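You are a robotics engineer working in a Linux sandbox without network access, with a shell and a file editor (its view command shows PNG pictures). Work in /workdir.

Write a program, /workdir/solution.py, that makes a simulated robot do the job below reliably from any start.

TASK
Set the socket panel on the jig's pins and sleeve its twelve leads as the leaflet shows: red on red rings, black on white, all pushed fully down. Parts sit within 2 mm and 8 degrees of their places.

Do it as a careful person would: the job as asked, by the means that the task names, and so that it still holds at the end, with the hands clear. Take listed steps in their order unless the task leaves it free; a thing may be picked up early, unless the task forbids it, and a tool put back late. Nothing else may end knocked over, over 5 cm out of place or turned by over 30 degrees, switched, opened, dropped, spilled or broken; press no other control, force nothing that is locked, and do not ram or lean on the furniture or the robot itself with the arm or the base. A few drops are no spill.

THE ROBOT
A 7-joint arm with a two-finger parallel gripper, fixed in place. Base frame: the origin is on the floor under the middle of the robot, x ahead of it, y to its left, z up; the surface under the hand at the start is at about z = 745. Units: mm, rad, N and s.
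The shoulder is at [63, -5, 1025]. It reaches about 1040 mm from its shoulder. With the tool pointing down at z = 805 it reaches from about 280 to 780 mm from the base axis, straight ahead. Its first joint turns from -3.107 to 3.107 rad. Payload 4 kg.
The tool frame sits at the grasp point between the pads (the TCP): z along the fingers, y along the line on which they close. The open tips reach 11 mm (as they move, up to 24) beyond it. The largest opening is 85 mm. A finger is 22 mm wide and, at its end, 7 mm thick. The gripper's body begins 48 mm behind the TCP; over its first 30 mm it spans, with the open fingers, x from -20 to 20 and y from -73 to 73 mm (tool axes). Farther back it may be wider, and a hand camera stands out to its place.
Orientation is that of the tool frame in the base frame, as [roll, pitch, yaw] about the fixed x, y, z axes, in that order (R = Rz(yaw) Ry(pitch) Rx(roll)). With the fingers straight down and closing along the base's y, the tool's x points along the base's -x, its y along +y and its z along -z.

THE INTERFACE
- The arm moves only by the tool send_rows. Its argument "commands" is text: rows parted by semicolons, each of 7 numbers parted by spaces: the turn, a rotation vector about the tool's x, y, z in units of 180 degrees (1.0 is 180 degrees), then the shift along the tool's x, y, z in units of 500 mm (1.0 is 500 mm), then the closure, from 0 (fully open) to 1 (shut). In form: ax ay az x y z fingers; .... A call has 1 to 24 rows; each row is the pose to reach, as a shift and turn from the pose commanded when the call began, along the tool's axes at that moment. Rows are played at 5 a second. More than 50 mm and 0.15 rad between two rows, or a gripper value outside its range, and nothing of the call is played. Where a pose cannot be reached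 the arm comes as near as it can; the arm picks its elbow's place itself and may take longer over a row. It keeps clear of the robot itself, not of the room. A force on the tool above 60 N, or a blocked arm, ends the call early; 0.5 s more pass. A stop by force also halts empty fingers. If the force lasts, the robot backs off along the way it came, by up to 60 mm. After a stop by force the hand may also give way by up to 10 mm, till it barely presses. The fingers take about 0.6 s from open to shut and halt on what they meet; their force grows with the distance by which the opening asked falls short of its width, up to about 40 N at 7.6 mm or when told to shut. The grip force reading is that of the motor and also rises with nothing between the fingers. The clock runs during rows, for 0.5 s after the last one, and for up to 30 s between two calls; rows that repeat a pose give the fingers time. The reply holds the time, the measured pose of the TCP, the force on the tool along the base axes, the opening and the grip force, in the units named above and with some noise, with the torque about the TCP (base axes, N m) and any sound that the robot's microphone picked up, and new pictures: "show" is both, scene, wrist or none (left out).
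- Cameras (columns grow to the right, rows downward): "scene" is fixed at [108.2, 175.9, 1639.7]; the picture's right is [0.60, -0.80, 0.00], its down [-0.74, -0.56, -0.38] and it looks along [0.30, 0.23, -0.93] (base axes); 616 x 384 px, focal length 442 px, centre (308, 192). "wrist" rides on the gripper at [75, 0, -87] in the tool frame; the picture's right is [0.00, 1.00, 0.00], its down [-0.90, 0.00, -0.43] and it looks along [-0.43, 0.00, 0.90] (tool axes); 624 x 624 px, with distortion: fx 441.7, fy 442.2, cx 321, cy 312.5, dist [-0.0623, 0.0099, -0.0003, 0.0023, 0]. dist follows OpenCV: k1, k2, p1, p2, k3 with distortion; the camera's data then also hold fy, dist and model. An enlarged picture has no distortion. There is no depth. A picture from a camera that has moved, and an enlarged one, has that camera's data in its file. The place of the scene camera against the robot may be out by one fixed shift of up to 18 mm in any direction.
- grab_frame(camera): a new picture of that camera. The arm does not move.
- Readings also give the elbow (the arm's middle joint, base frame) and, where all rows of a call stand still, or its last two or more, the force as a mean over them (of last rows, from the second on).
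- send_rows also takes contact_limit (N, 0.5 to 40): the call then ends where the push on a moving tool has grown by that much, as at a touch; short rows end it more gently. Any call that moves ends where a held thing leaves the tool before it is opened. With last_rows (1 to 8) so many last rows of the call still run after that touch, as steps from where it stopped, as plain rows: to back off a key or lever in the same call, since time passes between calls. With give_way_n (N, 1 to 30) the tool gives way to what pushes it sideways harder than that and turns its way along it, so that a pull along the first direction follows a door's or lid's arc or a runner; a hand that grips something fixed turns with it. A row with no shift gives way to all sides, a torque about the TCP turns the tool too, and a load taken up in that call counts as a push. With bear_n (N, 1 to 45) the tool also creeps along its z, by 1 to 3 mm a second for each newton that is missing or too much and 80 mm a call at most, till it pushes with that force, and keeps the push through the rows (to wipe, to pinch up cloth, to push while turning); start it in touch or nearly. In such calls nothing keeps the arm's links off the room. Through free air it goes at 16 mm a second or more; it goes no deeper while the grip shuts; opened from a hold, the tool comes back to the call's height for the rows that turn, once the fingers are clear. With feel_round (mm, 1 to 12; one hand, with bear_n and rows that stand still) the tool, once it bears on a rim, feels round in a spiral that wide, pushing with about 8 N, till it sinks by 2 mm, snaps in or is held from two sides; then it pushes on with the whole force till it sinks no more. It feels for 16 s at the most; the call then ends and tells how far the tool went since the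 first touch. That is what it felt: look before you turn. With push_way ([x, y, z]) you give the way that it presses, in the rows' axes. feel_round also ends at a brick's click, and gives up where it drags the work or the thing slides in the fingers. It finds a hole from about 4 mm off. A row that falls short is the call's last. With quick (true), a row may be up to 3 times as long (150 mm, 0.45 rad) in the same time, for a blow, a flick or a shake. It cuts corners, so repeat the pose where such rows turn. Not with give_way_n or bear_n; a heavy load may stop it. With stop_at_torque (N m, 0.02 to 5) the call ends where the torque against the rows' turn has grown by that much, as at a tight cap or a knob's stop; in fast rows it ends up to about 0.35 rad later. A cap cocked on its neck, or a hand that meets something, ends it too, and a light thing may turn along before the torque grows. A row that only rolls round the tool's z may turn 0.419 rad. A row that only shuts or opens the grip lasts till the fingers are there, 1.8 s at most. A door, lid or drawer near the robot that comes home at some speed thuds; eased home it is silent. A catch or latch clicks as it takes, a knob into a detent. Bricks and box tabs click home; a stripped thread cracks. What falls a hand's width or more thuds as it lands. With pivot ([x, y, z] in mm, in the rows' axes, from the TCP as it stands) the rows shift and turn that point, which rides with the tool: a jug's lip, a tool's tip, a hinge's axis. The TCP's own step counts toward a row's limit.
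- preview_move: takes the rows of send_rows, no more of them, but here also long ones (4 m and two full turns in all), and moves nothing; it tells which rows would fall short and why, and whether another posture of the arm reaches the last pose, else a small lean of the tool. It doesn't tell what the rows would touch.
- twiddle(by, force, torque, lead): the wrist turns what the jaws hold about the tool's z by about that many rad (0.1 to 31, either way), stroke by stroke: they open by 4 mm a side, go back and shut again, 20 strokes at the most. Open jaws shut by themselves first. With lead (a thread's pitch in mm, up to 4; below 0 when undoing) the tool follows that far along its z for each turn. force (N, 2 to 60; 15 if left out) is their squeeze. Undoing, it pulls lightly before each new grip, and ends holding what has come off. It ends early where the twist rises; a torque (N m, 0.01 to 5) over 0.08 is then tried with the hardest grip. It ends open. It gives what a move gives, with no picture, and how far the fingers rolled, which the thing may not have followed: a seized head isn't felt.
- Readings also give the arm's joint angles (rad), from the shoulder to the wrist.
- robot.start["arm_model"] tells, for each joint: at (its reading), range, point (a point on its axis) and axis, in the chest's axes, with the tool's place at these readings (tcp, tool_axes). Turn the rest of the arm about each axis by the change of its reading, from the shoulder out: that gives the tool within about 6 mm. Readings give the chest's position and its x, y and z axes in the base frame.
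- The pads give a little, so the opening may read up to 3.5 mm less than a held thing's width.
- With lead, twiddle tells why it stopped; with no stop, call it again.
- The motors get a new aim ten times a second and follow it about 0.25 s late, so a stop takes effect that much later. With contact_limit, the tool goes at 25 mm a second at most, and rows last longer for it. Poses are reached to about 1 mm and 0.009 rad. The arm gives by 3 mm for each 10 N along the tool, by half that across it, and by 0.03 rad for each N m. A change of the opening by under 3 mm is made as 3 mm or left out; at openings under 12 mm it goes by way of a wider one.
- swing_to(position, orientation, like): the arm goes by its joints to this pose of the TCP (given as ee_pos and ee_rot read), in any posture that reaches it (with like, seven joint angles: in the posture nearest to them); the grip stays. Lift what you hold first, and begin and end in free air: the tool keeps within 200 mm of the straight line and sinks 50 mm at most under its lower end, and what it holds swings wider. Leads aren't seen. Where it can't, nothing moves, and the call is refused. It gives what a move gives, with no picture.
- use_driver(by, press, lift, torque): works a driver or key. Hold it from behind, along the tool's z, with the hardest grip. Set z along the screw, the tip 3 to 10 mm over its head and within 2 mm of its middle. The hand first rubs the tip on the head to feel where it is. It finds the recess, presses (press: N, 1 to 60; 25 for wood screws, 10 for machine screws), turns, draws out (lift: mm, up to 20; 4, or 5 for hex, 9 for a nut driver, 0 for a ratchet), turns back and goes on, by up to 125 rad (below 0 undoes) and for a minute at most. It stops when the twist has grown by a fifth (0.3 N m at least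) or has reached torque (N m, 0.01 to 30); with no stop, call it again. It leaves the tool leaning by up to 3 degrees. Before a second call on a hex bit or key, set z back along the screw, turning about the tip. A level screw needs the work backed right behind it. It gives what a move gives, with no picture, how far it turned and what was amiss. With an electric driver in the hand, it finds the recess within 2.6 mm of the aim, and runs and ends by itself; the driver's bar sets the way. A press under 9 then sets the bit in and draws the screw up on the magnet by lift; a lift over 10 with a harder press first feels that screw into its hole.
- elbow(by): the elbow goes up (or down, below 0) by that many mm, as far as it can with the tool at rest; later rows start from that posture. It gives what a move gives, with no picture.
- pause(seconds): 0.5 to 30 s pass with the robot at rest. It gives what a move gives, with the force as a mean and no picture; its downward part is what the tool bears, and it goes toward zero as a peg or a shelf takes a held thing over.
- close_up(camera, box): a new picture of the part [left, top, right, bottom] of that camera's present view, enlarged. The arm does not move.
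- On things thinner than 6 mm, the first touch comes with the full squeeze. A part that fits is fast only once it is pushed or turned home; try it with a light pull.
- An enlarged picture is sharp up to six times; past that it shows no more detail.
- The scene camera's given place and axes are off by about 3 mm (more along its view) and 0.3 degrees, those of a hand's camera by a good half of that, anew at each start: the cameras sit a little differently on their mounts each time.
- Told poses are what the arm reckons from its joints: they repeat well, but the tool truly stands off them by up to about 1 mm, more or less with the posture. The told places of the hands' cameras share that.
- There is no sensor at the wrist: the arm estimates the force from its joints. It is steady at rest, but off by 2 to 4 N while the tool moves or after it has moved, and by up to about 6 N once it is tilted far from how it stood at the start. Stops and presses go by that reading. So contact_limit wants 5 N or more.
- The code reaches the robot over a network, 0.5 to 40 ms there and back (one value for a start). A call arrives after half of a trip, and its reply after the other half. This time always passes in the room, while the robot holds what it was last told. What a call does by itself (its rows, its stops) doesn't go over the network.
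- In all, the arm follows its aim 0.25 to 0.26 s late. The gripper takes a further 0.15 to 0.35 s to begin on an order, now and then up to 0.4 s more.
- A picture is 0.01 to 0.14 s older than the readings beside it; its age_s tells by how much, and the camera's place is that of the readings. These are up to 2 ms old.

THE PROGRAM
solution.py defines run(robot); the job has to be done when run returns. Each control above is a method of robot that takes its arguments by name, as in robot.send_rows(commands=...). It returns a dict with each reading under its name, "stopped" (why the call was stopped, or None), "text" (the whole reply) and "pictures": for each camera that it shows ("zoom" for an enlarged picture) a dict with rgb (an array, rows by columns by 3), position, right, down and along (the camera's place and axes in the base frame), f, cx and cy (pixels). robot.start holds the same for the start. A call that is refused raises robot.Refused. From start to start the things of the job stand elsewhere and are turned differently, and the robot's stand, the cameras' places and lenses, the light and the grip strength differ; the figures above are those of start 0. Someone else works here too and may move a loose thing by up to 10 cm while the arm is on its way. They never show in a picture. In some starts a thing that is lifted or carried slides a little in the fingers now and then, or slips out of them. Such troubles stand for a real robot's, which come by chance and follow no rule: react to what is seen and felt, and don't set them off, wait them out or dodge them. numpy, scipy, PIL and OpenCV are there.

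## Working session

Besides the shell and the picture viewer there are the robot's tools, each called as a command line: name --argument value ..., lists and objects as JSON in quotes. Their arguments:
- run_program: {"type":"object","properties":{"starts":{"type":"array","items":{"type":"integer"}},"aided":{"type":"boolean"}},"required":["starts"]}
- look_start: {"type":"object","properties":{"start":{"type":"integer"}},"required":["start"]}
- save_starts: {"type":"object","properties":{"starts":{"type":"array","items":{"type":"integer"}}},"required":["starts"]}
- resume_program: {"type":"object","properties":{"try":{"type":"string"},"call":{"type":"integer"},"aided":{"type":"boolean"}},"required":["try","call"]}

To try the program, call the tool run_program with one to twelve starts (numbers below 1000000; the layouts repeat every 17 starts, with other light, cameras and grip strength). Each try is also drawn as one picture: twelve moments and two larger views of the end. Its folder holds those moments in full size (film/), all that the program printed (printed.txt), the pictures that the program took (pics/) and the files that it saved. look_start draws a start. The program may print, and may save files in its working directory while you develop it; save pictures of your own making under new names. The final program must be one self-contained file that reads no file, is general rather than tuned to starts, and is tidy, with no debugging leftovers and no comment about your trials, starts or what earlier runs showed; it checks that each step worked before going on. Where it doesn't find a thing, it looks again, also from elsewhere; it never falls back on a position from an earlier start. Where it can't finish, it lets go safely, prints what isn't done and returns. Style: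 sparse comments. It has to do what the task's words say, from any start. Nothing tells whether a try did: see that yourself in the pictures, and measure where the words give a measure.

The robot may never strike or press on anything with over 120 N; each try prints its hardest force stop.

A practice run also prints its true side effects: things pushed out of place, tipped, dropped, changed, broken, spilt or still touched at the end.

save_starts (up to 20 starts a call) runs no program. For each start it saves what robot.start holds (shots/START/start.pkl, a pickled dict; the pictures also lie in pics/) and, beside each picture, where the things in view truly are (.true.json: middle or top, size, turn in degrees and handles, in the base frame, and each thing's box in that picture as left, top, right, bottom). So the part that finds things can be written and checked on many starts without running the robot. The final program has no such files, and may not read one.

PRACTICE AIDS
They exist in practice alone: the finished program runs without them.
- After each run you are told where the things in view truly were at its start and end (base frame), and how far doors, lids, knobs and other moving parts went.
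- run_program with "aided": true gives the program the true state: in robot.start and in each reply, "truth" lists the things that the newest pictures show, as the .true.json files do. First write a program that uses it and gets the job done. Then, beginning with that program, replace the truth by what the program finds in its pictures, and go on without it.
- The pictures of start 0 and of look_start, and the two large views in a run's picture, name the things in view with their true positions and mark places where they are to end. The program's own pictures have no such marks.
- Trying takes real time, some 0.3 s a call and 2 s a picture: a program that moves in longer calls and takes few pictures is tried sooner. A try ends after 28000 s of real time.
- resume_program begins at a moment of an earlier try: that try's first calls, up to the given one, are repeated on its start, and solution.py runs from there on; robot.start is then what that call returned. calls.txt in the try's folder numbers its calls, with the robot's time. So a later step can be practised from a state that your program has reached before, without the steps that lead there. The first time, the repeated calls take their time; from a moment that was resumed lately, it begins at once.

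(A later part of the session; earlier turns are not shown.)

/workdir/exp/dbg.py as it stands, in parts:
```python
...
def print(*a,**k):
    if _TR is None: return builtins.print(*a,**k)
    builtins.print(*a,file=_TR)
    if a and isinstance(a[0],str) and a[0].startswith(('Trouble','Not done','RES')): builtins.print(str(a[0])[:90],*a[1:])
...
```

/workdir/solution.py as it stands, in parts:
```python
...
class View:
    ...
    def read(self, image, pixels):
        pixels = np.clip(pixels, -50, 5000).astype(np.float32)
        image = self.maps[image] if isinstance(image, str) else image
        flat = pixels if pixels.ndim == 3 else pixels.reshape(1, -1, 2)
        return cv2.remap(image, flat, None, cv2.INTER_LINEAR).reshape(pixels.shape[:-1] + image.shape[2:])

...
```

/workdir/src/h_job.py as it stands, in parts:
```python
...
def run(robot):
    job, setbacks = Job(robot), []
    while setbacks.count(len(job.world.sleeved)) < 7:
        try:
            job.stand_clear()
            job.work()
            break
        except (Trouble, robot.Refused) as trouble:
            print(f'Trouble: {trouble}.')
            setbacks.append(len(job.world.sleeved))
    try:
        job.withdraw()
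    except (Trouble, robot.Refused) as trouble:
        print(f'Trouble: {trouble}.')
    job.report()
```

run_program --starts '[331,318,319,320,321,322]'

```text
start 331: the program ran to its end; ended at 1127 s after 706 calls; force stops 0; side effects: none; picture: runs/069_start331/film.png
truly, at the start (base frame, mm): twelve-up socket panel middle [310.0, 354.0, 763.0], turned 151.0 degrees; long black sleeve middle [352.0, 613.0, 749.0], turned -10.0 degrees; long black sleeve middle [309.0, 464.0, 749.0], turned 88.0 degrees; long black sleeve middle [329.0, 491.0, 761.0], turned -152.0 degrees; long black sleeve middle [427.0, 361.0, 748.0], turned -114.0 degrees; long black sleeve middle [379.0, 389.0, 749.0], turned 119.0 degrees; long black sleeve middle [510.0, 414.0, 761.0], turned -56.0 degrees; long black sleeve middle [319.0, 760.0, 749.0], turned -132.0 degrees; long black sleeve middle [282.0, 740.0, 749.0], turned -116.0 degrees; long red sleeve middle [570.0, 400.0, 749.0], turned 79.0 degrees; long red sleeve middle [433.0, 234.0, 749.0], turned -59.0 degrees; long red sleeve middle [722.0, 278.0, 749.0], turned -99.0 degrees
truly, at the end (base frame, mm): 
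Trouble: the arm was stopped: stopped in row 6: the held thing left the tool; the commande
Trouble: the arm was stopped: stopped in row 6: the held thing left the tool; the commande
Trouble: the arm was stopped: stopped in row 4: the held thing left the tool; the commande

start 318: the program ran to its end; ended at 885 s after 592 calls; force stops 0; side effects: none; picture: runs/069_start318/film.png
truly, at the start (base frame, mm): twelve-up socket panel middle [377.0, 324.0, 763.0], turned -44.0 degrees; long black sleeve middle [407.0, 214.0, 749.0], turned -165.0 degrees; long black sleeve middle [363.0, 454.0, 760.0], turned 121.0 degrees; long black sleeve middle [320.0, 596.0, 748.0], turned 46.0 degrees; long black sleeve middle [438.0, 592.0, 749.0], turned 86.0 degrees; long black sleeve middle [237.0, 384.0, 749.0], turned -70.0 degrees; long black sleeve middle [495.0, 453.0, 749.0], turned -106.0 degrees; long black sleeve middle [288.0, 414.0, 749.0], turned 35.0 degrees; long red sleeve middle [401.0, 384.0, 749.0], turned 92.0 degrees; long red sleeve middle [441.0, 410.0, 761.0], turned -25.0 degrees; long red sleeve middle [701.0, 314.0, 749.0], turned 112.0 degrees; long red sleeve middle [333.0, 277.0, 749.0], turned 65.0 degrees
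truly, at the end (base frame, mm): twelve-up socket panel middle [461.0, 412.0, 779.0], turned -45.0 degrees; long black sleeve middle [406.0, 449.0, 783.0], turned -50.0 degrees; long black sleeve middle [443.0, 449.0, 783.0], turned -64.0 degrees; long black sleeve middle [461.0, 394.0, 783.0], turned -47.0 degrees; long black sleeve middle [498.0, 394.0, 783.0], turned -144.0 degrees; long black sleeve middle [498.0, 357.0, 783.0], turned -49.0 degrees; long black sleeve middle [461.0, 430.0, 783.0], turned -9.0 degrees; long black sleeve middle [516.0, 375.0, 783.0], turned -88.0 degrees; long black sleeve middle [443.0, 412.0, 783.0], turned -50.0 degrees; long red sleeve middle [479.0, 412.0, 783.0], turned -55.0 degrees; long red sleeve middle [424.0, 467.0, 783.0], turned -28.0 degrees; long red sleeve middle [424.0, 430.0, 783.0], turned -44.0 degrees; long red sleeve middle [479.0, 375.0, 783.0], turned 136.0 degrees; leaflet middle [668.0, 561.0, 878.0], turned -44.0 degrees

start 319: the program ran to its end; ended at 985 s after 623 calls; force stops 0; side effects: none; picture: runs/069_start319/film.png
truly, at the start (base frame, mm): twelve-up socket panel middle [315.0, 331.0, 763.0], turned 134.0 degrees; long black sleeve middle [203.0, 600.0, 749.0], turned -78.0 degrees; long black sleeve middle [418.0, 373.0, 761.0], turned -40.0 degrees; long black sleeve middle [410.0, 516.0, 749.0], turned -45.0 degrees; long black sleeve middle [494.0, 118.0, 749.0], turned 55.0 degrees; long black sleeve middle [482.0, 340.0, 761.0], turned 63.0 degrees; long black sleeve middle [193.0, 364.0, 749.0], turned -131.0 degrees; long black sleeve middle [381.0, 200.0, 749.0], turned -154.0 degrees; long black sleeve middle [443.0, 337.0, 761.0], turned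 154.0 degrees; long red sleeve middle [515.0, 311.0, 761.0], turned -55.0 degrees; long red sleeve middle [639.0, 342.0, 749.0], turned 45.0 degrees; long red sleeve middle [722.0, 191.0, 749.0], turned -172.0 degrees; long red sleeve middle [571.0, 351.0, 749.0], turned -115.0 degrees
truly, at the end (base frame, mm):

start 320: the program ran to its end; ended at 1057 s after 671 calls; force stops 0; side effects: none; picture: runs/069_start320/film.png
truly, at the start (base frame, mm): twelve-up socket panel middle [391.0, 398.0, 763.0], turned -53.0 degrees; long black sleeve middle [249.0, 486.0, 749.0], turned 43.0 degrees; long black sleeve middle [434.0, 490.0, 761.0], turned -169.0 degrees; long black sleeve middle [310.0, 491.0, 749.0], turned 19.0 degrees; long black sleeve middle [296.0, 728.0, 749.0], turned 93.0 degrees; long black sleeve middle [496.0, 430.0, 760.0], turned -176.0 degrees; long black sleeve middle [524.0, 537.0, 749.0], turned 171.0 degrees; long black sleeve middle [623.0, 457.0, 749.0], turned -32.0 degrees; long black sleeve middle [499.0, 301.0, 749.0], turned 65.0 degrees; long red sleeve middle [530.0, 503.0, 748.0], turned -130.0 degrees; long red sleeve middle [709.0, 300.0, 749.0], turned -15.0 degrees; long red sleeve middle [686.0, 392.0, 749.0], turned -64.0 degrees; long red sleeve middle [434.0, 565.0, 761.0], turned -30.0 degrees
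truly, at the end (base frame, mm): twelve-up socket panel middle [461.0, 482.0, 779.0], turned -45.0 degrees; long black sleeve middle [498.0, 427.0, 783.0], turned -48.0 degrees; long black sleeve middle [443.0, 519.0, 783.0], turned -45.0 degrees; long black sleeve middle [461.0, 501.0, 783.0], turned -49.0 degrees; long black sleeve middle [498.0, 464.0, 783.0], turned -69.0 degrees; long black sleeve middle [461.0, 464.0, 783.0], turned -45.0 degrees; long black sleeve middle [516.0, 446.0, 783.0], turned -89.0 degrees; long black sleeve middle [406.0, 519.0, 783.0], turned -44.0 degrees; long black sleeve middle [443.0, 482.0, 783.0], turned -44.0 degrees; long red sleeve middle [479.0, 482.0, 783.0], turned -50.0 degrees; long red sleeve middle [424.0, 501.0, 783.0], turned -47.0 degrees; long red sleeve middle [479.0, 446.0, 783.0], turned -39.0 degrees; long red sleeve middle [424.0, 538.0, 783.0], turned -24.0 degrees; leaflet middle [587.0, 708.0, 878.0], turned -52.0 degrees

start 321: the program ran to its end; ended at 873 s after 556 calls; force stops 0; side effects: none; picture: runs/069_start321/film.png
truly, at the start (base frame, mm): twelve-up socket panel middle [440.0, 306.0, 763.0], turned -49.0 degrees; long black sleeve middle [384.0, 556.0, 759.0], turned 55.0 degrees; long black sleeve middle [458.0, 187.0, 749.0], turned 133.0 degrees; long black sleeve middle [642.0, 274.0, 748.0], turned -63.0 degrees; long black sleeve middle [461.0, 367.0, 749.0], turned -69.0 degrees; long black sleeve middle [447.0, 571.0, 749.0], turned 177.0 degrees; long black sleeve middle [444.0, 417.0, 749.0], turned -16.0 degrees; long black sleeve middle [360.0, 448.0, 749.0], turned -147.0 degrees; long black sleeve middle [503.0, 525.0, 749.0], turned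 124.0 degrees; long red sleeve middle [605.0, 149.0, 749.0], turned -86.0 degrees; long red sleeve middle [525.0, 305.0, 749.0], turned -41.0 degrees; long red sleeve middle [750.0, 282.0, 749.0], turned 145.0 degrees; long red sleeve middle [567.0, 197.0, 749.0], turned -172.0 degrees
truly, at the end (base frame, mm):

start 322: the program ran to its end; ended at 780 s after 510 calls; force stops 0; side effects: none; picture: runs/069_start322/film.png
truly, at the start (base frame, mm): twelve-up socket panel middle [478.0, 184.0, 763.0], turned 123.0 degrees; long black sleeve middle [379.0, 575.0, 748.0], turned 67.0 degrees; long black sleeve middle [197.0, 407.0, 749.0], turned 156.0 degrees; long black sleeve middle [181.0, 481.0, 749.0], turned -132.0 degrees; long black sleeve middle [393.0, 386.0, 749.0], turned -72.0 degrees; long black sleeve middle [335.0, 709.0, 749.0], turned 148.0 degrees; long black sleeve middle [125.0, 685.0, 749.0], turned -140.0 degrees; long black sleeve middle [262.0, 499.0, 749.0], turned 30.0 degrees; long black sleeve middle [136.0, 596.0, 749.0], turned -93.0 degrees; long red sleeve middle [299.0, 390.0, 749.0], turned 111.0 degrees; long red sleeve middle [435.0, 611.0, 749.0], turned 13.0 degrees; long red sleeve middle [589.0, 196.0, 749.0], turned -169.0 degrees; long red sleeve middle [345.0, 376.0, 749.0], turned 19.0 degrees
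truly, at the end (base frame, mm):
```

```bash
cd /workdir; for d in runs/069_*; do echo "$d snaps $(grep -c HEARD $d/trace.txt) $(grep 'check_leads ->' $d/trace.txt | tail -1)"; grep HEARD $d/trace.txt | grep -v -i snap | head -3; done; ls runs/069_start331/film | tail -4; cat mont.py
```

```text
runs/069_start318 snaps 12   check_leads -> [0, 1, 2, 3, 4, 5, 6, 7, 8, 9, 10, 11] [0, 1, 2, 3, 4, 5, 6, 7, 8, 9, 10, 11]
runs/069_start319 snaps 12   check_leads -> [0, 1, 2, 3, 4, 5, 6, 7, 8, 9, 10, 11] [0, 1, 2, 3, 4, 5, 6, 7, 8, 9, 10, 11]
runs/069_start320 snaps 12   check_leads -> [0, 1, 2, 3, 4, 5, 6, 7, 8, 9, 10, 11] [0, 1, 2, 3, 4, 5, 6, 7, 8, 9, 10, 11]
runs/069_start321 snaps 12   check_leads -> [0, 1, 2, 3, 4, 5, 6, 7, 8, 9, 10, 11] [0, 1, 2, 3, 4, 5, 6, 7, 8, 9, 10, 11]
runs/069_start322 snaps 12   check_leads -> [0, 1, 2, 3, 4, 5, 6, 7, 8, 9, 10, 11] [0, 1, 2, 3, 4, 5, 6, 7, 8, 9, 10, 11]
runs/069_start331 snaps 12   check_leads -> [0, 1, 2, 3, 4, 5, 6, 7, 8, 9, 10, 11] [0, 1, 2, 3, 4, 5, 6, 7, 8, 9, 10, 11]
08_710s.png
09_832s.png
10_972s.png
11_1127s.png
import sys,cv2,numpy as np
def mont(ims,n):
    h=max(i.shape[0] for i in ims); w=max(i.shape[1] for i in ims)
    ims=[cv2.copyMakeBorder(i,0,h-i.shape[0],0,w-i.shape[1],cv2.BORDER_CONSTANT) for i in ims]
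    while len(ims)%n: ims.append(np.zeros_like(ims[0]))
    return np.vstack([np.hstack(ims[i:i+n]) for i in range(0,len(ims),n)])
if __name__=='__main__':
    out,n,sc=sys.argv[1],int(sys.argv[2]),float(sys.argv[3])
    ims=[]
    for f in sys.argv[4:]:
        m=cv2.imread(f)
        if sc!=1: m=cv2.resize(m,None,fx=sc,fy=sc,interpolation=cv2.INTER_AREA if sc<1 else cv2.INTER_CUBIC)
        cv2.putText(m,f.split('/')[-1][:-4],(3,14),0,0.5,(0,255,255),1); ims.append(m)
    cv2.imwrite(out,mont(ims,n))
```

```bash
cd /workdir; python - <<'E'
import cv2,glob
for s in (331,319):
    f=sorted(glob.glob(f'runs/069_start{s}/film/*'))[-1]; print(f,cv2.imread(f).shape)
    print(sorted(glob.glob(f'runs/069_start{s}/pics/*.png'))[-2:])
E
python mont.py exp/m.png 2 1 $(for s in 331 319 321 322; do ls runs/069_start$s/pics/*wrist.png | tail -1; done)
```

```text
runs/069_start331/film/11_1127s.png (400, 640, 3)
['runs/069_start331/pics/749_zoom.png', 'runs/069_start331/pics/759_wrist.png']
runs/069_start319/film/11_985s.png (400, 640, 3)
['runs/069_start319/pics/664_zoom.png', 'runs/069_start319/pics/675_wrist.png']
```

View /workdir/exp/m.png

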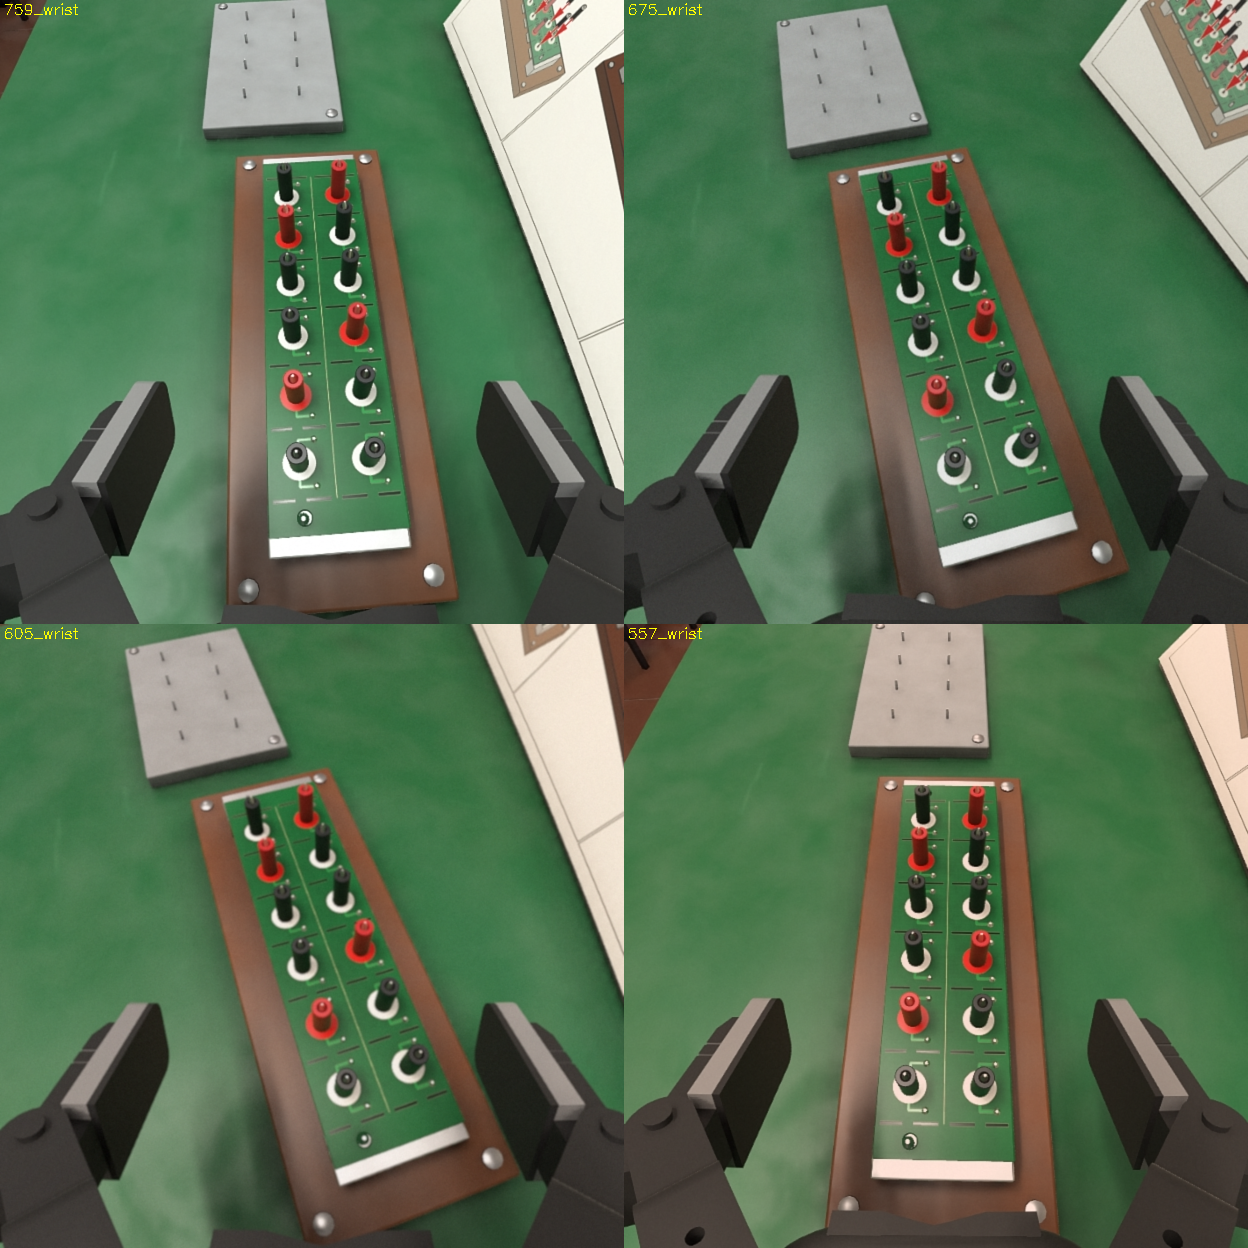

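```bash
cd /workdir; cat src/*.py > solution.py; python - <<'E'
import ast,collections,re
s=open('solution.py').read(); t=ast.parse(s)
loads=collections.Counter()
for n in ast.walk(t):
    if isinstance(n,ast.Name) and isinstance(n.ctx,ast.Load): loads[n.id]+=1
    if isinstance(n,ast.Attribute) and isinstance(n.ctx,ast.Load): loads[n.attr]+=1
defs=[]
for n in t.body:
    if isinstance(n,(ast.FunctionDef,ast.ClassDef)):
        defs.append(n.name)
        if isinstance(n,ast.ClassDef): defs+=[m.name for m in n.body if isinstance(m,ast.FunctionDef)]
    if isinstance(n,ast.Assign): defs+=[x.id for tt in n.targets for x in ast.walk(tt) if isinstance(x,ast.Name)]
    if isinstance(n,(ast.Import,ast.ImportFrom)): defs+=[a.asname or a.name for a in n.names]
print('unused top',[d for d in defs if not loads[d]])
print('dups',[d for d,c in collections.Counter(defs).items() if c>1])
attrs={n.attr for n in ast.walk(t) if isinstance(n,ast.Attribute) and isinstance(n.ctx,ast.Store)}
print('unused attrs',[a for a in attrs if not loads[a]])
import builtins
top=set(defs)|set(dir(builtins))
for f in ast.walk(t):
    if isinstance(f,ast.FunctionDef):
        st={n.id for n in ast.walk(f) if isinstance(n,ast.Name) and isinstance(n.ctx,ast.Store)}|{a.arg for a in f.args.args}
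        ld={n.id for n in ast.walk(f) if isinstance(n,ast.Name) and isinstance(n.ctx,ast.Load)}
        u=st-ld-{'_','self'}
        if u: print(f.name,'unused',u)
import symtable
def walk(tb):
    for sy in tb.get_symbols():
        if sy.is_global() and sy.is_referenced() and sy.get_name() not in top: print('undefined',tb.get_name(),sy.get_name())
    for c in tb.get_children(): walk(c)
walk(symtable.symtable(s,'s','exec'))
print(max(map(len,s.split('\n'))), sum(len(l)>130 for l in s.split('\n')))
print([l.strip()[-90:] for l in s.split('\n') if '#' in l and '-----' not in l])
print(re.findall(r'print\(.*',s)); print(re.findall(r'\bopen\(.*|truth|pickle',s))
E
```

```text
unused top ['__init__', '__init__', '__init__', '__init__', '__init__', '__init__', '__init__', 'run']
dups ['__init__']
unused attrs []
undefined top y
undefined top x
undefined top lead
undefined top side
undefined top z
135 8
['= int(np.linalg.norm(rows[0][:3]) * np.pi / 0.145)  # a stop may have left the hand rolled', ' and above() > 1.5 and not doubted:  # the force reading also jumps where a joint reverses', 't((5, 2), 1.5 * failed.count(None)), (1, -6))  # at last the fingers may brush the leaflet', '# if the thing turns, the fingers must not shut on what stands between them', 'slant > 0.6 and end - along > 13:  # lying across, it would jam between the next two leads', 'panel and (sweeps or roll or grasp):  # working between the leads may loosen their sleeves', 'if held is None:  # once more, against another background']
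["print('Not done: the panel is not on the pins.')", "print(f'Not done: {len(LEADS) - len(self.world.sleeved)} leads are bare and '", "print(f'Trouble: {trouble}.')", "print(f'Trouble: {trouble}.')"]
[]
```

```bash
cd /workdir; python - <<'E'
import cv2,numpy as np
ims=[]
for s in (318,319):
    m=cv2.imread(f'runs/069_start{s}/film.png'); print(m.shape); ims.append(m[int(m.shape[0]*0.52):])
cv2.imwrite('exp/m.png',np.vstack(ims))
E
ls runs/069_start319 | grep -v -e '^fit' -e '^state'
```

```text
(1000, 1280, 3)
(1000, 1280, 3)
calls.txt
film
film.png
pics
printed.txt
solution.py
trace.txt
```

View /workdir/exp/m.png

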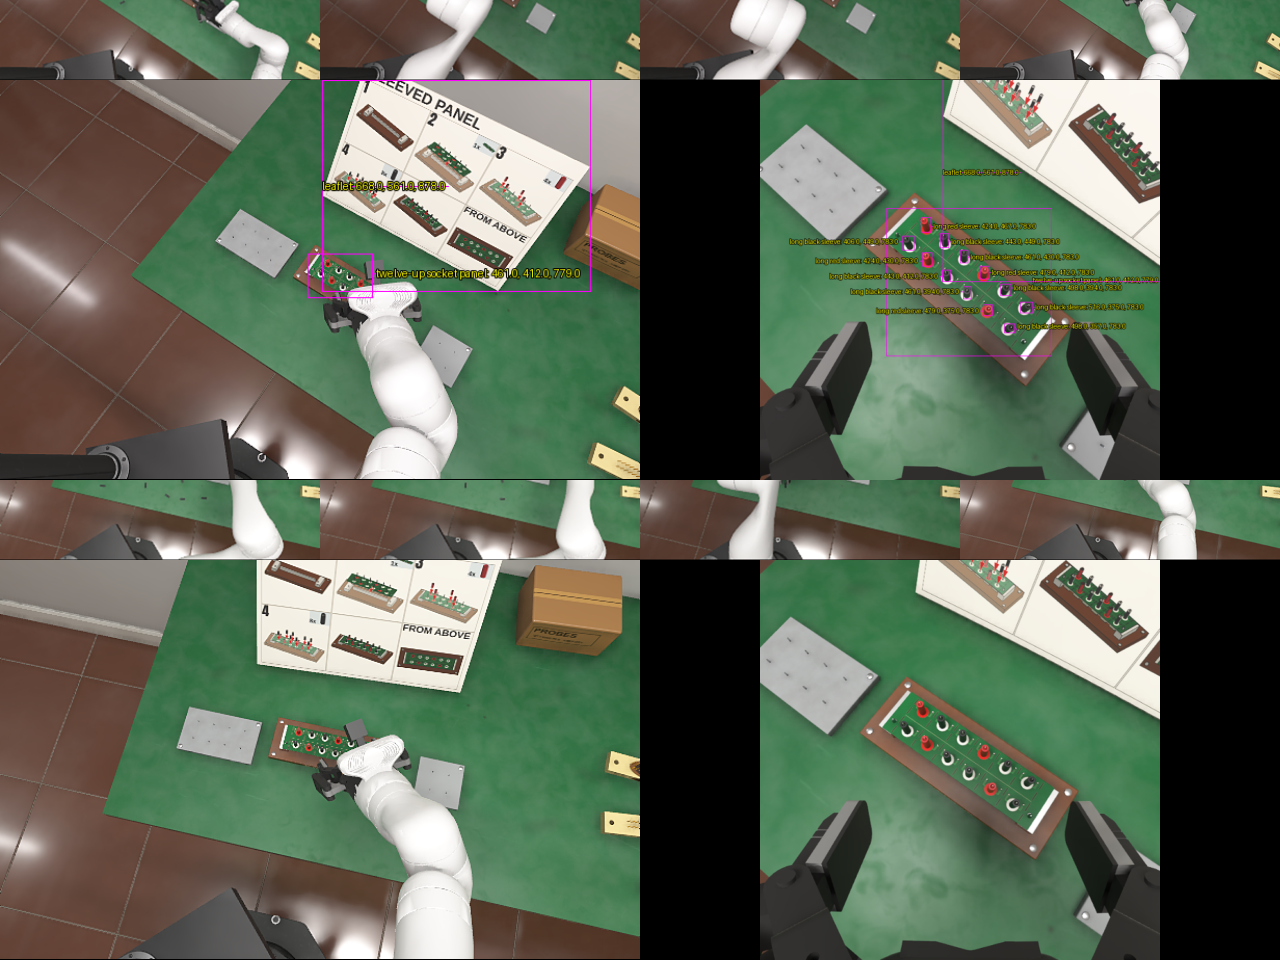

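```bash
cd /workdir; python - <<'E'
s=open('src/h_job.py').read()
assert s.count("except (Trouble, robot.Refused) as trouble:")==2
open('src/h_job.py','w').write(s.replace("except (Trouble, robot.Refused) as trouble:","except Exception as trouble:"))
E
mkdir -p keep/src_070; cp src/*.py keep/src_070/; cat src/*.py > solution.py; python -c "import solution"; tail -18 solution.py; cp solution.py keep/final_070.py
```

```text
                  f'{len(self.world.sleeved - self.pressed)} sleeves are not pushed home.')


def run(robot):
    job, setbacks = Job(robot), []
    while setbacks.count(len(job.world.sleeved)) < 7:
        try:
            job.stand_clear()
            job.work()
            break
        except Exception as trouble:
            print(f'Trouble: {trouble}.')
            setbacks.append(len(job.world.sleeved))
    try:
        job.withdraw()
    except Exception as trouble:
        print(f'Trouble: {trouble}.')
    job.report()
```

run_program --starts '[400,401,402,403,404,405,406,407,408,409,410,411]'

```text
start 400: the program ran to its end; ended at 996 s after 640 calls; force stops 0; side effects: none; picture: runs/070_start400/film.png
truly, at the start (base frame, mm): twelve-up socket panel middle [338.0, 333.0, 763.0], turned -55.0 degrees; long black sleeve middle [356.0, 478.0, 761.0], turned 47.0 degrees; long black sleeve middle [408.0, 554.0, 749.0], turned -171.0 degrees; long black sleeve middle [366.0, 624.0, 749.0], turned 127.0 degrees; long black sleeve middle [198.0, 768.0, 749.0], turned 171.0 degrees; long black sleeve middle [392.0, 461.0, 761.0], turned 156.0 degrees; long black sleeve middle [381.0, 582.0, 749.0], turned -140.0 degrees; long black sleeve middle [205.0, 494.0, 749.0], turned 167.0 degrees; long black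 sleeve middle [422.0, 525.0, 748.0], turned -72.0 degrees; long red sleeve middle [289.0, 464.0, 749.0], turned -99.0 degrees; long red sleeve middle [630.0, 304.0, 748.0], turned 21.0 degrees; long red sleeve middle [418.0, 339.0, 749.0], turned -125.0 degrees; long red sleeve middle [478.0, 474.0, 749.0], turned -135.0 degrees
truly, at the end (base frame, mm): 
Trouble: the arm was stopped: stopped in row 5: the held thing left the tool; the commanded pose is now the measured one.

start 401: the program ran to its end; ended at 789 s after 515 calls; force stops 0; side effects: none; picture: runs/070_start401/film.png
truly, at the start (base frame, mm): twelve-up socket panel middle [452.0, 385.0, 763.0], turned 89.0 degrees; long black sleeve middle [246.0, 602.0, 749.0], turned -15.0 degrees; long black sleeve middle [328.0, 510.0, 749.0], turned 77.0 degrees; long black sleeve middle [598.0, 528.0, 749.0], turned -108.0 degrees; long black sleeve middle [617.0, 286.0, 749.0], turned -92.0 degrees; long black sleeve middle [476.0, 627.0, 749.0], turned -106.0 degrees; long black sleeve middle [304.0, 651.0, 749.0], turned 75.0 degrees; long black sleeve middle [569.0, 586.0, 749.0], turned 137.0 degrees; long black sleeve middle [345.0, 470.0, 748.0], turned -161.0 degrees; long red sleeve middle [565.0, 502.0, 760.0], turned -70.0 degrees; long red sleeve middle [580.0, 230.0, 749.0], turned 161.0 degrees; long red sleeve middle [559.0, 257.0, 749.0], turned 117.0 degrees; long red sleeve middle [651.0, 157.0, 749.0], turned -169.0 degrees
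truly, at the end (base frame, mm):

start 402: the program ran to its end; ended at 886 s after 571 calls; force stops 0; side effects: none; picture: runs/070_start402/film.png
truly, at the start (base frame, mm): twelve-up socket panel middle [476.0, 383.0, 763.0], turned -44.0 degrees; long black sleeve middle [297.0, 518.0, 749.0], turned 121.0 degrees; long black sleeve middle [346.0, 505.0, 749.0], turned -151.0 degrees; long black sleeve middle [247.0, 610.0, 749.0], turned 57.0 degrees; long black sleeve middle [481.0, 453.0, 749.0], turned -156.0 degrees; long black sleeve middle [429.0, 677.0, 749.0], turned -160.0 degrees; long black sleeve middle [435.0, 558.0, 759.0], turned 82.0 degrees; long black sleeve middle [717.0, 385.0, 749.0], turned -157.0 degrees; long black sleeve middle [526.0, 241.0, 749.0], turned -7.0 degrees; long red sleeve middle [609.0, 214.0, 749.0], turned -6.0 degrees; long red sleeve middle [610.0, 297.0, 749.0], turned -27.0 degrees; long red sleeve middle [547.0, 489.0, 761.0], turned 131.0 degrees; long red sleeve middle [685.0, 247.0, 759.0], turned 57.0 degrees
truly, at the end (base frame, mm):

start 403: the program ran to its end; ended at 1109 s after 718 calls; force stops 0; side effects: none; picture: runs/070_start403/film.png
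truly, at the start (base frame, mm): twelve-up socket panel middle [377.0, 324.0, 763.0], turned -44.0 degrees; long black sleeve middle [407.0, 214.0, 749.0], turned -165.0 degrees; long black sleeve middle [363.0, 454.0, 760.0], turned 121.0 degrees; long black sleeve middle [337.0, 623.0, 749.0], turned -112.0 degrees; long black sleeve middle [320.0, 596.0, 748.0], turned 46.0 degrees; long black sleeve middle [438.0, 592.0, 749.0], turned 86.0 degrees; long black sleeve middle [237.0, 384.0, 749.0], turned -70.0 degrees; long black sleeve middle [495.0, 453.0, 749.0], turned -106.0 degrees; long black sleeve middle [288.0, 414.0, 749.0], turned 35.0 degrees; long red sleeve middle [401.0, 384.0, 749.0], turned 92.0 degrees; long red sleeve middle [441.0, 410.0, 761.0], turned -25.0 degrees; long red sleeve middle [701.0, 314.0, 749.0], turned 112.0 degrees; long red sleeve middle [333.0, 277.0, 749.0], turned 65.0 degrees
truly, at the end (base frame, mm): twelve-up socket panel middle [461.0, 412.0, 779.0], turned -45.0 degrees; long black sleeve middle [461.0, 394.0, 783.0], turned -50.0 degrees; long black sleeve middle [443.0, 449.0, 783.0], turned -90.0 degrees; long black sleeve middle [461.0, 430.0, 783.0], turned -94.0 degrees; long black sleeve middle [516.0, 375.0, 783.0], turned -5.0 degrees; long black sleeve middle [406.0, 449.0, 783.0], turned -41.0 degrees; long black sleeve middle [443.0, 412.0, 783.0], turned -38.0 degrees; long black sleeve middle [498.0, 394.0, 783.0], turned -173.0 degrees; long black sleeve middle [498.0, 357.0, 783.0], turned -53.0 degrees; long red sleeve middle [479.0, 412.0, 783.0], turned 49.0 degrees; long red sleeve middle [424.0, 467.0, 783.0], turned -73.0 degrees; long red sleeve middle [424.0, 430.0, 783.0], turned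 -41.0 degrees; long red sleeve middle [479.0, 375.0, 783.0], turned 92.0 degrees; leaflet middle [668.0, 561.0, 878.0], turned -44.0 degrees

start 404: the program ran to its end; ended at 1195 s after 731 calls; force stops 0; side effects: none; picture: runs/070_start404/film.png
truly, at the start (base frame, mm): twelve-up socket panel middle [315.0, 331.0, 763.0], turned 134.0 degrees; long black sleeve middle [203.0, 600.0, 749.0], turned -78.0 degrees; long black sleeve middle [418.0, 373.0, 761.0], turned -40.0 degrees; long black sleeve middle [410.0, 516.0, 749.0], turned -45.0 degrees; long black sleeve middle [494.0, 118.0, 749.0], turned 55.0 degrees; long black sleeve middle [482.0, 340.0, 761.0], turned 63.0 degrees; long black sleeve middle [193.0, 364.0, 749.0], turned -131.0 degrees; long black sleeve middle [381.0, 200.0, 749.0], turned -154.0 degrees; long black sleeve middle [443.0, 337.0, 761.0], turned 154.0 degrees; long red sleeve middle [515.0, 311.0, 761.0], turned -55.0 degrees; long red sleeve middle [639.0, 342.0, 749.0], turned 45.0 degrees; long red sleeve middle [722.0, 191.0, 749.0], turned -172.0 degrees; long red sleeve middle [571.0, 351.0, 749.0], turned -115.0 degrees
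truly, at the end (base frame, mm): 
Trouble: the arm was stopped: stopped in row 6: the held thing left the tool; the commanded pose is now the measured one.

start 405: the program ran to its end; ended at 997 s after 625 calls; force stops 0; side effects: none; picture: runs/070_start405/film.png
truly, at the start (base frame, mm): twelve-up socket panel middle [391.0, 398.0, 763.0], turned -53.0 degrees; long black sleeve middle [249.0, 486.0, 749.0], turned 43.0 degrees; long black sleeve middle [434.0, 490.0, 761.0], turned -169.0 degrees; long black sleeve middle [310.0, 491.0, 749.0], turned 19.0 degrees; long black sleeve middle [296.0, 728.0, 749.0], turned 93.0 degrees; long black sleeve middle [496.0, 430.0, 760.0], turned -176.0 degrees; long black sleeve middle [524.0, 537.0, 749.0], turned 171.0 degrees; long black sleeve middle [623.0, 457.0, 749.0], turned -32.0 degrees; long black sleeve middle [499.0, 301.0, 749.0], turned 65.0 degrees; long red sleeve middle [530.0, 503.0, 748.0], turned -130.0 degrees; long red sleeve middle [709.0, 300.0, 749.0], turned -15.0 degrees; long red sleeve middle [686.0, 392.0, 749.0], turned -64.0 degrees; long red sleeve middle [434.0, 565.0, 761.0], turned -30.0 degrees
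truly, at the end (base frame, mm):

start 406: the program ran to its end; ended at 901 s after 561 calls; force stops 0; side effects: none; picture: runs/070_start406/film.png
truly, at the start (base frame, mm): twelve-up socket panel middle [440.0, 306.0, 763.0], turned -49.0 degrees; long black sleeve middle [384.0, 556.0, 759.0], turned 55.0 degrees; long black sleeve middle [458.0, 187.0, 749.0], turned 133.0 degrees; long black sleeve middle [642.0, 274.0, 748.0], turned -63.0 degrees; long black sleeve middle [461.0, 367.0, 749.0], turned -69.0 degrees; long black sleeve middle [447.0, 571.0, 749.0], turned 177.0 degrees; long black sleeve middle [444.0, 417.0, 749.0], turned -16.0 degrees; long black sleeve middle [360.0, 448.0, 749.0], turned -147.0 degrees; long black sleeve middle [503.0, 525.0, 749.0], turned 124.0 degrees; long red sleeve middle [605.0, 149.0, 749.0], turned -86.0 degrees; long red sleeve middle [525.0, 305.0, 749.0], turned -41.0 degrees; long red sleeve middle [750.0, 282.0, 749.0], turned 145.0 degrees; long red sleeve middle [567.0, 197.0, 749.0], turned -172.0 degrees
truly, at the end (base frame, mm):

start 407: the program ran to its end; ended at 816 s after 523 calls; force stops 0; side effects: none; picture: runs/070_start407/film.png
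truly, at the start (base frame, mm): twelve-up socket panel middle [478.0, 184.0, 763.0], turned 123.0 degrees; long black sleeve middle [197.0, 407.0, 749.0], turned 156.0 degrees; long black sleeve middle [393.0, 386.0, 749.0], turned -72.0 degrees; long red sleeve middle [299.0, 390.0, 749.0], turned 111.0 degrees; long red sleeve middle [435.0, 611.0, 749.0], turned 13.0 degrees; long red sleeve middle [589.0, 196.0, 749.0], turned -169.0 degrees; long red sleeve middle [345.0, 376.0, 749.0], turned 19.0 degrees
truly, at the end (base frame, mm):

start 408: the program ran to its end; ended at 1014 s after 646 calls; force stops 0; side effects: none; picture: runs/070_start408/film.png
truly, at the start (base frame, mm): twelve-up socket panel middle [390.0, 318.0, 763.0], turned -44.0 degrees; long black sleeve middle [447.0, 572.0, 749.0], turned 55.0 degrees; long black sleeve middle [442.0, 500.0, 748.0], turned 141.0 degrees; long black sleeve middle [586.0, 421.0, 749.0], turned -177.0 degrees; long black sleeve middle [530.0, 227.0, 749.0], turned -176.0 degrees; long black sleeve middle [297.0, 412.0, 749.0], turned 163.0 degrees; long black sleeve middle [235.0, 464.0, 749.0], turned 23.0 degrees; long black sleeve middle [527.0, 492.0, 749.0], turned 68.0 degrees; long black sleeve middle [519.0, 330.0, 761.0], turned -120.0 degrees; long red sleeve middle [458.0, 494.0, 748.0], turned 78.0 degrees; long red sleeve middle [624.0, 281.0, 748.0], turned -48.0 degrees; long red sleeve middle [465.0, 180.0, 749.0], turned -177.0 degrees; long red sleeve middle [452.0, 338.0, 749.0], turned 109.0 degrees; leaflet middle [602.0, 598.0, 878.0], turned -45.0 degrees
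truly, at the end (base frame, mm):

start 409: the program ran to its end; ended at 1047 s after 639 calls; force stops 0; side effects: none; picture: runs/070_start409/film.png
truly, at the start (base frame, mm): twelve-up socket panel middle [470.0, 306.0, 763.0], turned -47.0 degrees; long black sleeve middle [540.0, 312.0, 748.0], turned 31.0 degrees; long black sleeve middle [486.0, 543.0, 749.0], turned 2.0 degrees; long black sleeve middle [357.0, 441.0, 749.0], turned -20.0 degrees; long black sleeve middle [345.0, 509.0, 759.0], turned 163.0 degrees; long black sleeve middle [397.0, 637.0, 749.0], turned 141.0 degrees; long black sleeve middle [467.0, 603.0, 749.0], turned 79.0 degrees; long black sleeve middle [583.0, 222.0, 749.0], turned -5.0 degrees; long red sleeve middle [721.0, 241.0, 759.0], turned 153.0 degrees; long red sleeve middle [598.0, 327.0, 760.0], turned 152.0 degrees; long red sleeve middle [492.0, 405.0, 760.0], turned -150.0 degrees; long red sleeve middle [606.0, 181.0, 749.0], turned -155.0 degrees
truly, at the end (base frame, mm):

start 410: the program ran to its end; ended at 950 s after 619 calls; force stops 0; side effects: none; picture: runs/070_start410/film.png
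truly, at the start (base frame, mm): twelve-up socket panel middle [540.0, 173.0, 763.0], turned -155.0 degrees; long black sleeve middle [371.0, 552.0, 749.0], turned 98.0 degrees; long black sleeve middle [320.0, 378.0, 749.0], turned 6.0 degrees; long black sleeve middle [165.0, 628.0, 759.0], turned -89.0 degrees; long black sleeve middle [135.0, 713.0, 749.0], turned -17.0 degrees; long black sleeve middle [42.0, 572.0, 749.0], turned -97.0 degrees; long black sleeve middle [218.0, 519.0, 759.0], turned -70.0 degrees; long black sleeve middle [331.0, 593.0, 749.0], turned 124.0 degrees; long black sleeve middle [276.0, 527.0, 761.0], turned -61.0 degrees; long red sleeve middle [523.0, 439.0, 749.0], turned 124.0 degrees; long red sleeve middle [341.0, 436.0, 761.0], turned 165.0 degrees; long red sleeve middle [278.0, 402.0, 749.0], turned 166.0 degrees; long red sleeve middle [374.0, 409.0, 760.0], turned 163.0 degrees
truly, at the end (base frame, mm):

start 411: the program ran to its end; ended at 979 s after 615 calls; force stops 0; side effects: none; picture: runs/070_start411/film.png
truly, at the start (base frame, mm): twelve-up socket panel middle [382.0, 601.0, 763.0], turned 129.0 degrees; long black sleeve middle [246.0, 687.0, 749.0], turned 29.0 degrees; long black sleeve middle [350.0, 340.0, 749.0], turned -84.0 degrees; long black sleeve middle [269.0, 427.0, 748.0], turned 162.0 degrees; long black sleeve middle [273.0, 352.0, 749.0], turned -172.0 degrees; long black sleeve middle [297.0, 488.0, 758.0], turned 33.0 degrees; long black sleeve middle [209.0, 448.0, 749.0], turned -37.0 degrees; long black sleeve middle [363.0, 301.0, 749.0], turned 5.0 degrees; long black sleeve middle [486.0, 538.0, 749.0], turned -30.0 degrees; long red sleeve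 middle [756.0, 189.0, 749.0], turned -162.0 degrees; long red sleeve middle [663.0, 381.0, 749.0], turned -95.0 degrees; long red sleeve middle [361.0, 250.0, 749.0], turned 7.0 degrees
truly, at the end (base frame, mm): 
Trouble: the arm was stopped: stopped in row 13: the held thing left the tool; the commanded pose is now the measured one.
```

```bash
cd /workdir; grep -l "Not done" runs/070_*/printed.txt; ls runs/070_start400/pics | tail -4; cat runs/070_start400/pics/$(ls runs/070_start400/pics | grep wrist.json | tail -1); ls runs/068_start309/pics | tail; ls runs/066_start309/pics | grep wrist.png | head -5; cat mcl.py | head -30
python mont.py exp/m.png 4 0.7 $(for s in 400 401 402 403 404 405 406 407 408 409 410 411; do ls runs/070_start$s/pics/*wrist.png | tail -1; done)
```

```text
680_zoom.json
680_zoom.png
691_wrist.json
691_wrist.png
{"position": [458.2, 417.4, 941.9], "right": [0.6989, 0.7152, -0.0027], "down": [0.6289, -0.6165, -0.4737], "along": [-0.3405, 0.3295, -0.8806], "f": 441.7, "cx": 321.0, "cy": 312.5, "fy": 442.2, "dist": [-0.0623, 0.0099, -0.0003, 0.0023, 0], "model": "radial", "age_s": 0.032}852_zoom.json
852_zoom.png
857_wrist.json
857_wrist.png
861_zoom.json
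861_zoom.png
488_wrist.png
514_wrist.png
517_wrist.png
520_wrist.png
524_wrist.png
import sys,pickle
from dev import *
G={'__name__':'__main__'}; exec(build()+open('exp/dbg.py').read(),G); globals().update({k:v for k,v in G.items() if not k.startswith('__') and k!='print'})
import glob
def setup(run):
    calls=sorted(int(f[-8:-4]) for f in glob.glob(f'runs/{run}/state*.bin'))
    job=state(G,run,calls[-1]); job.world.sleeves=[]; job.world.sleeved=set(); return job,job.arm,job.world
_fmt=G['_fmt']
```

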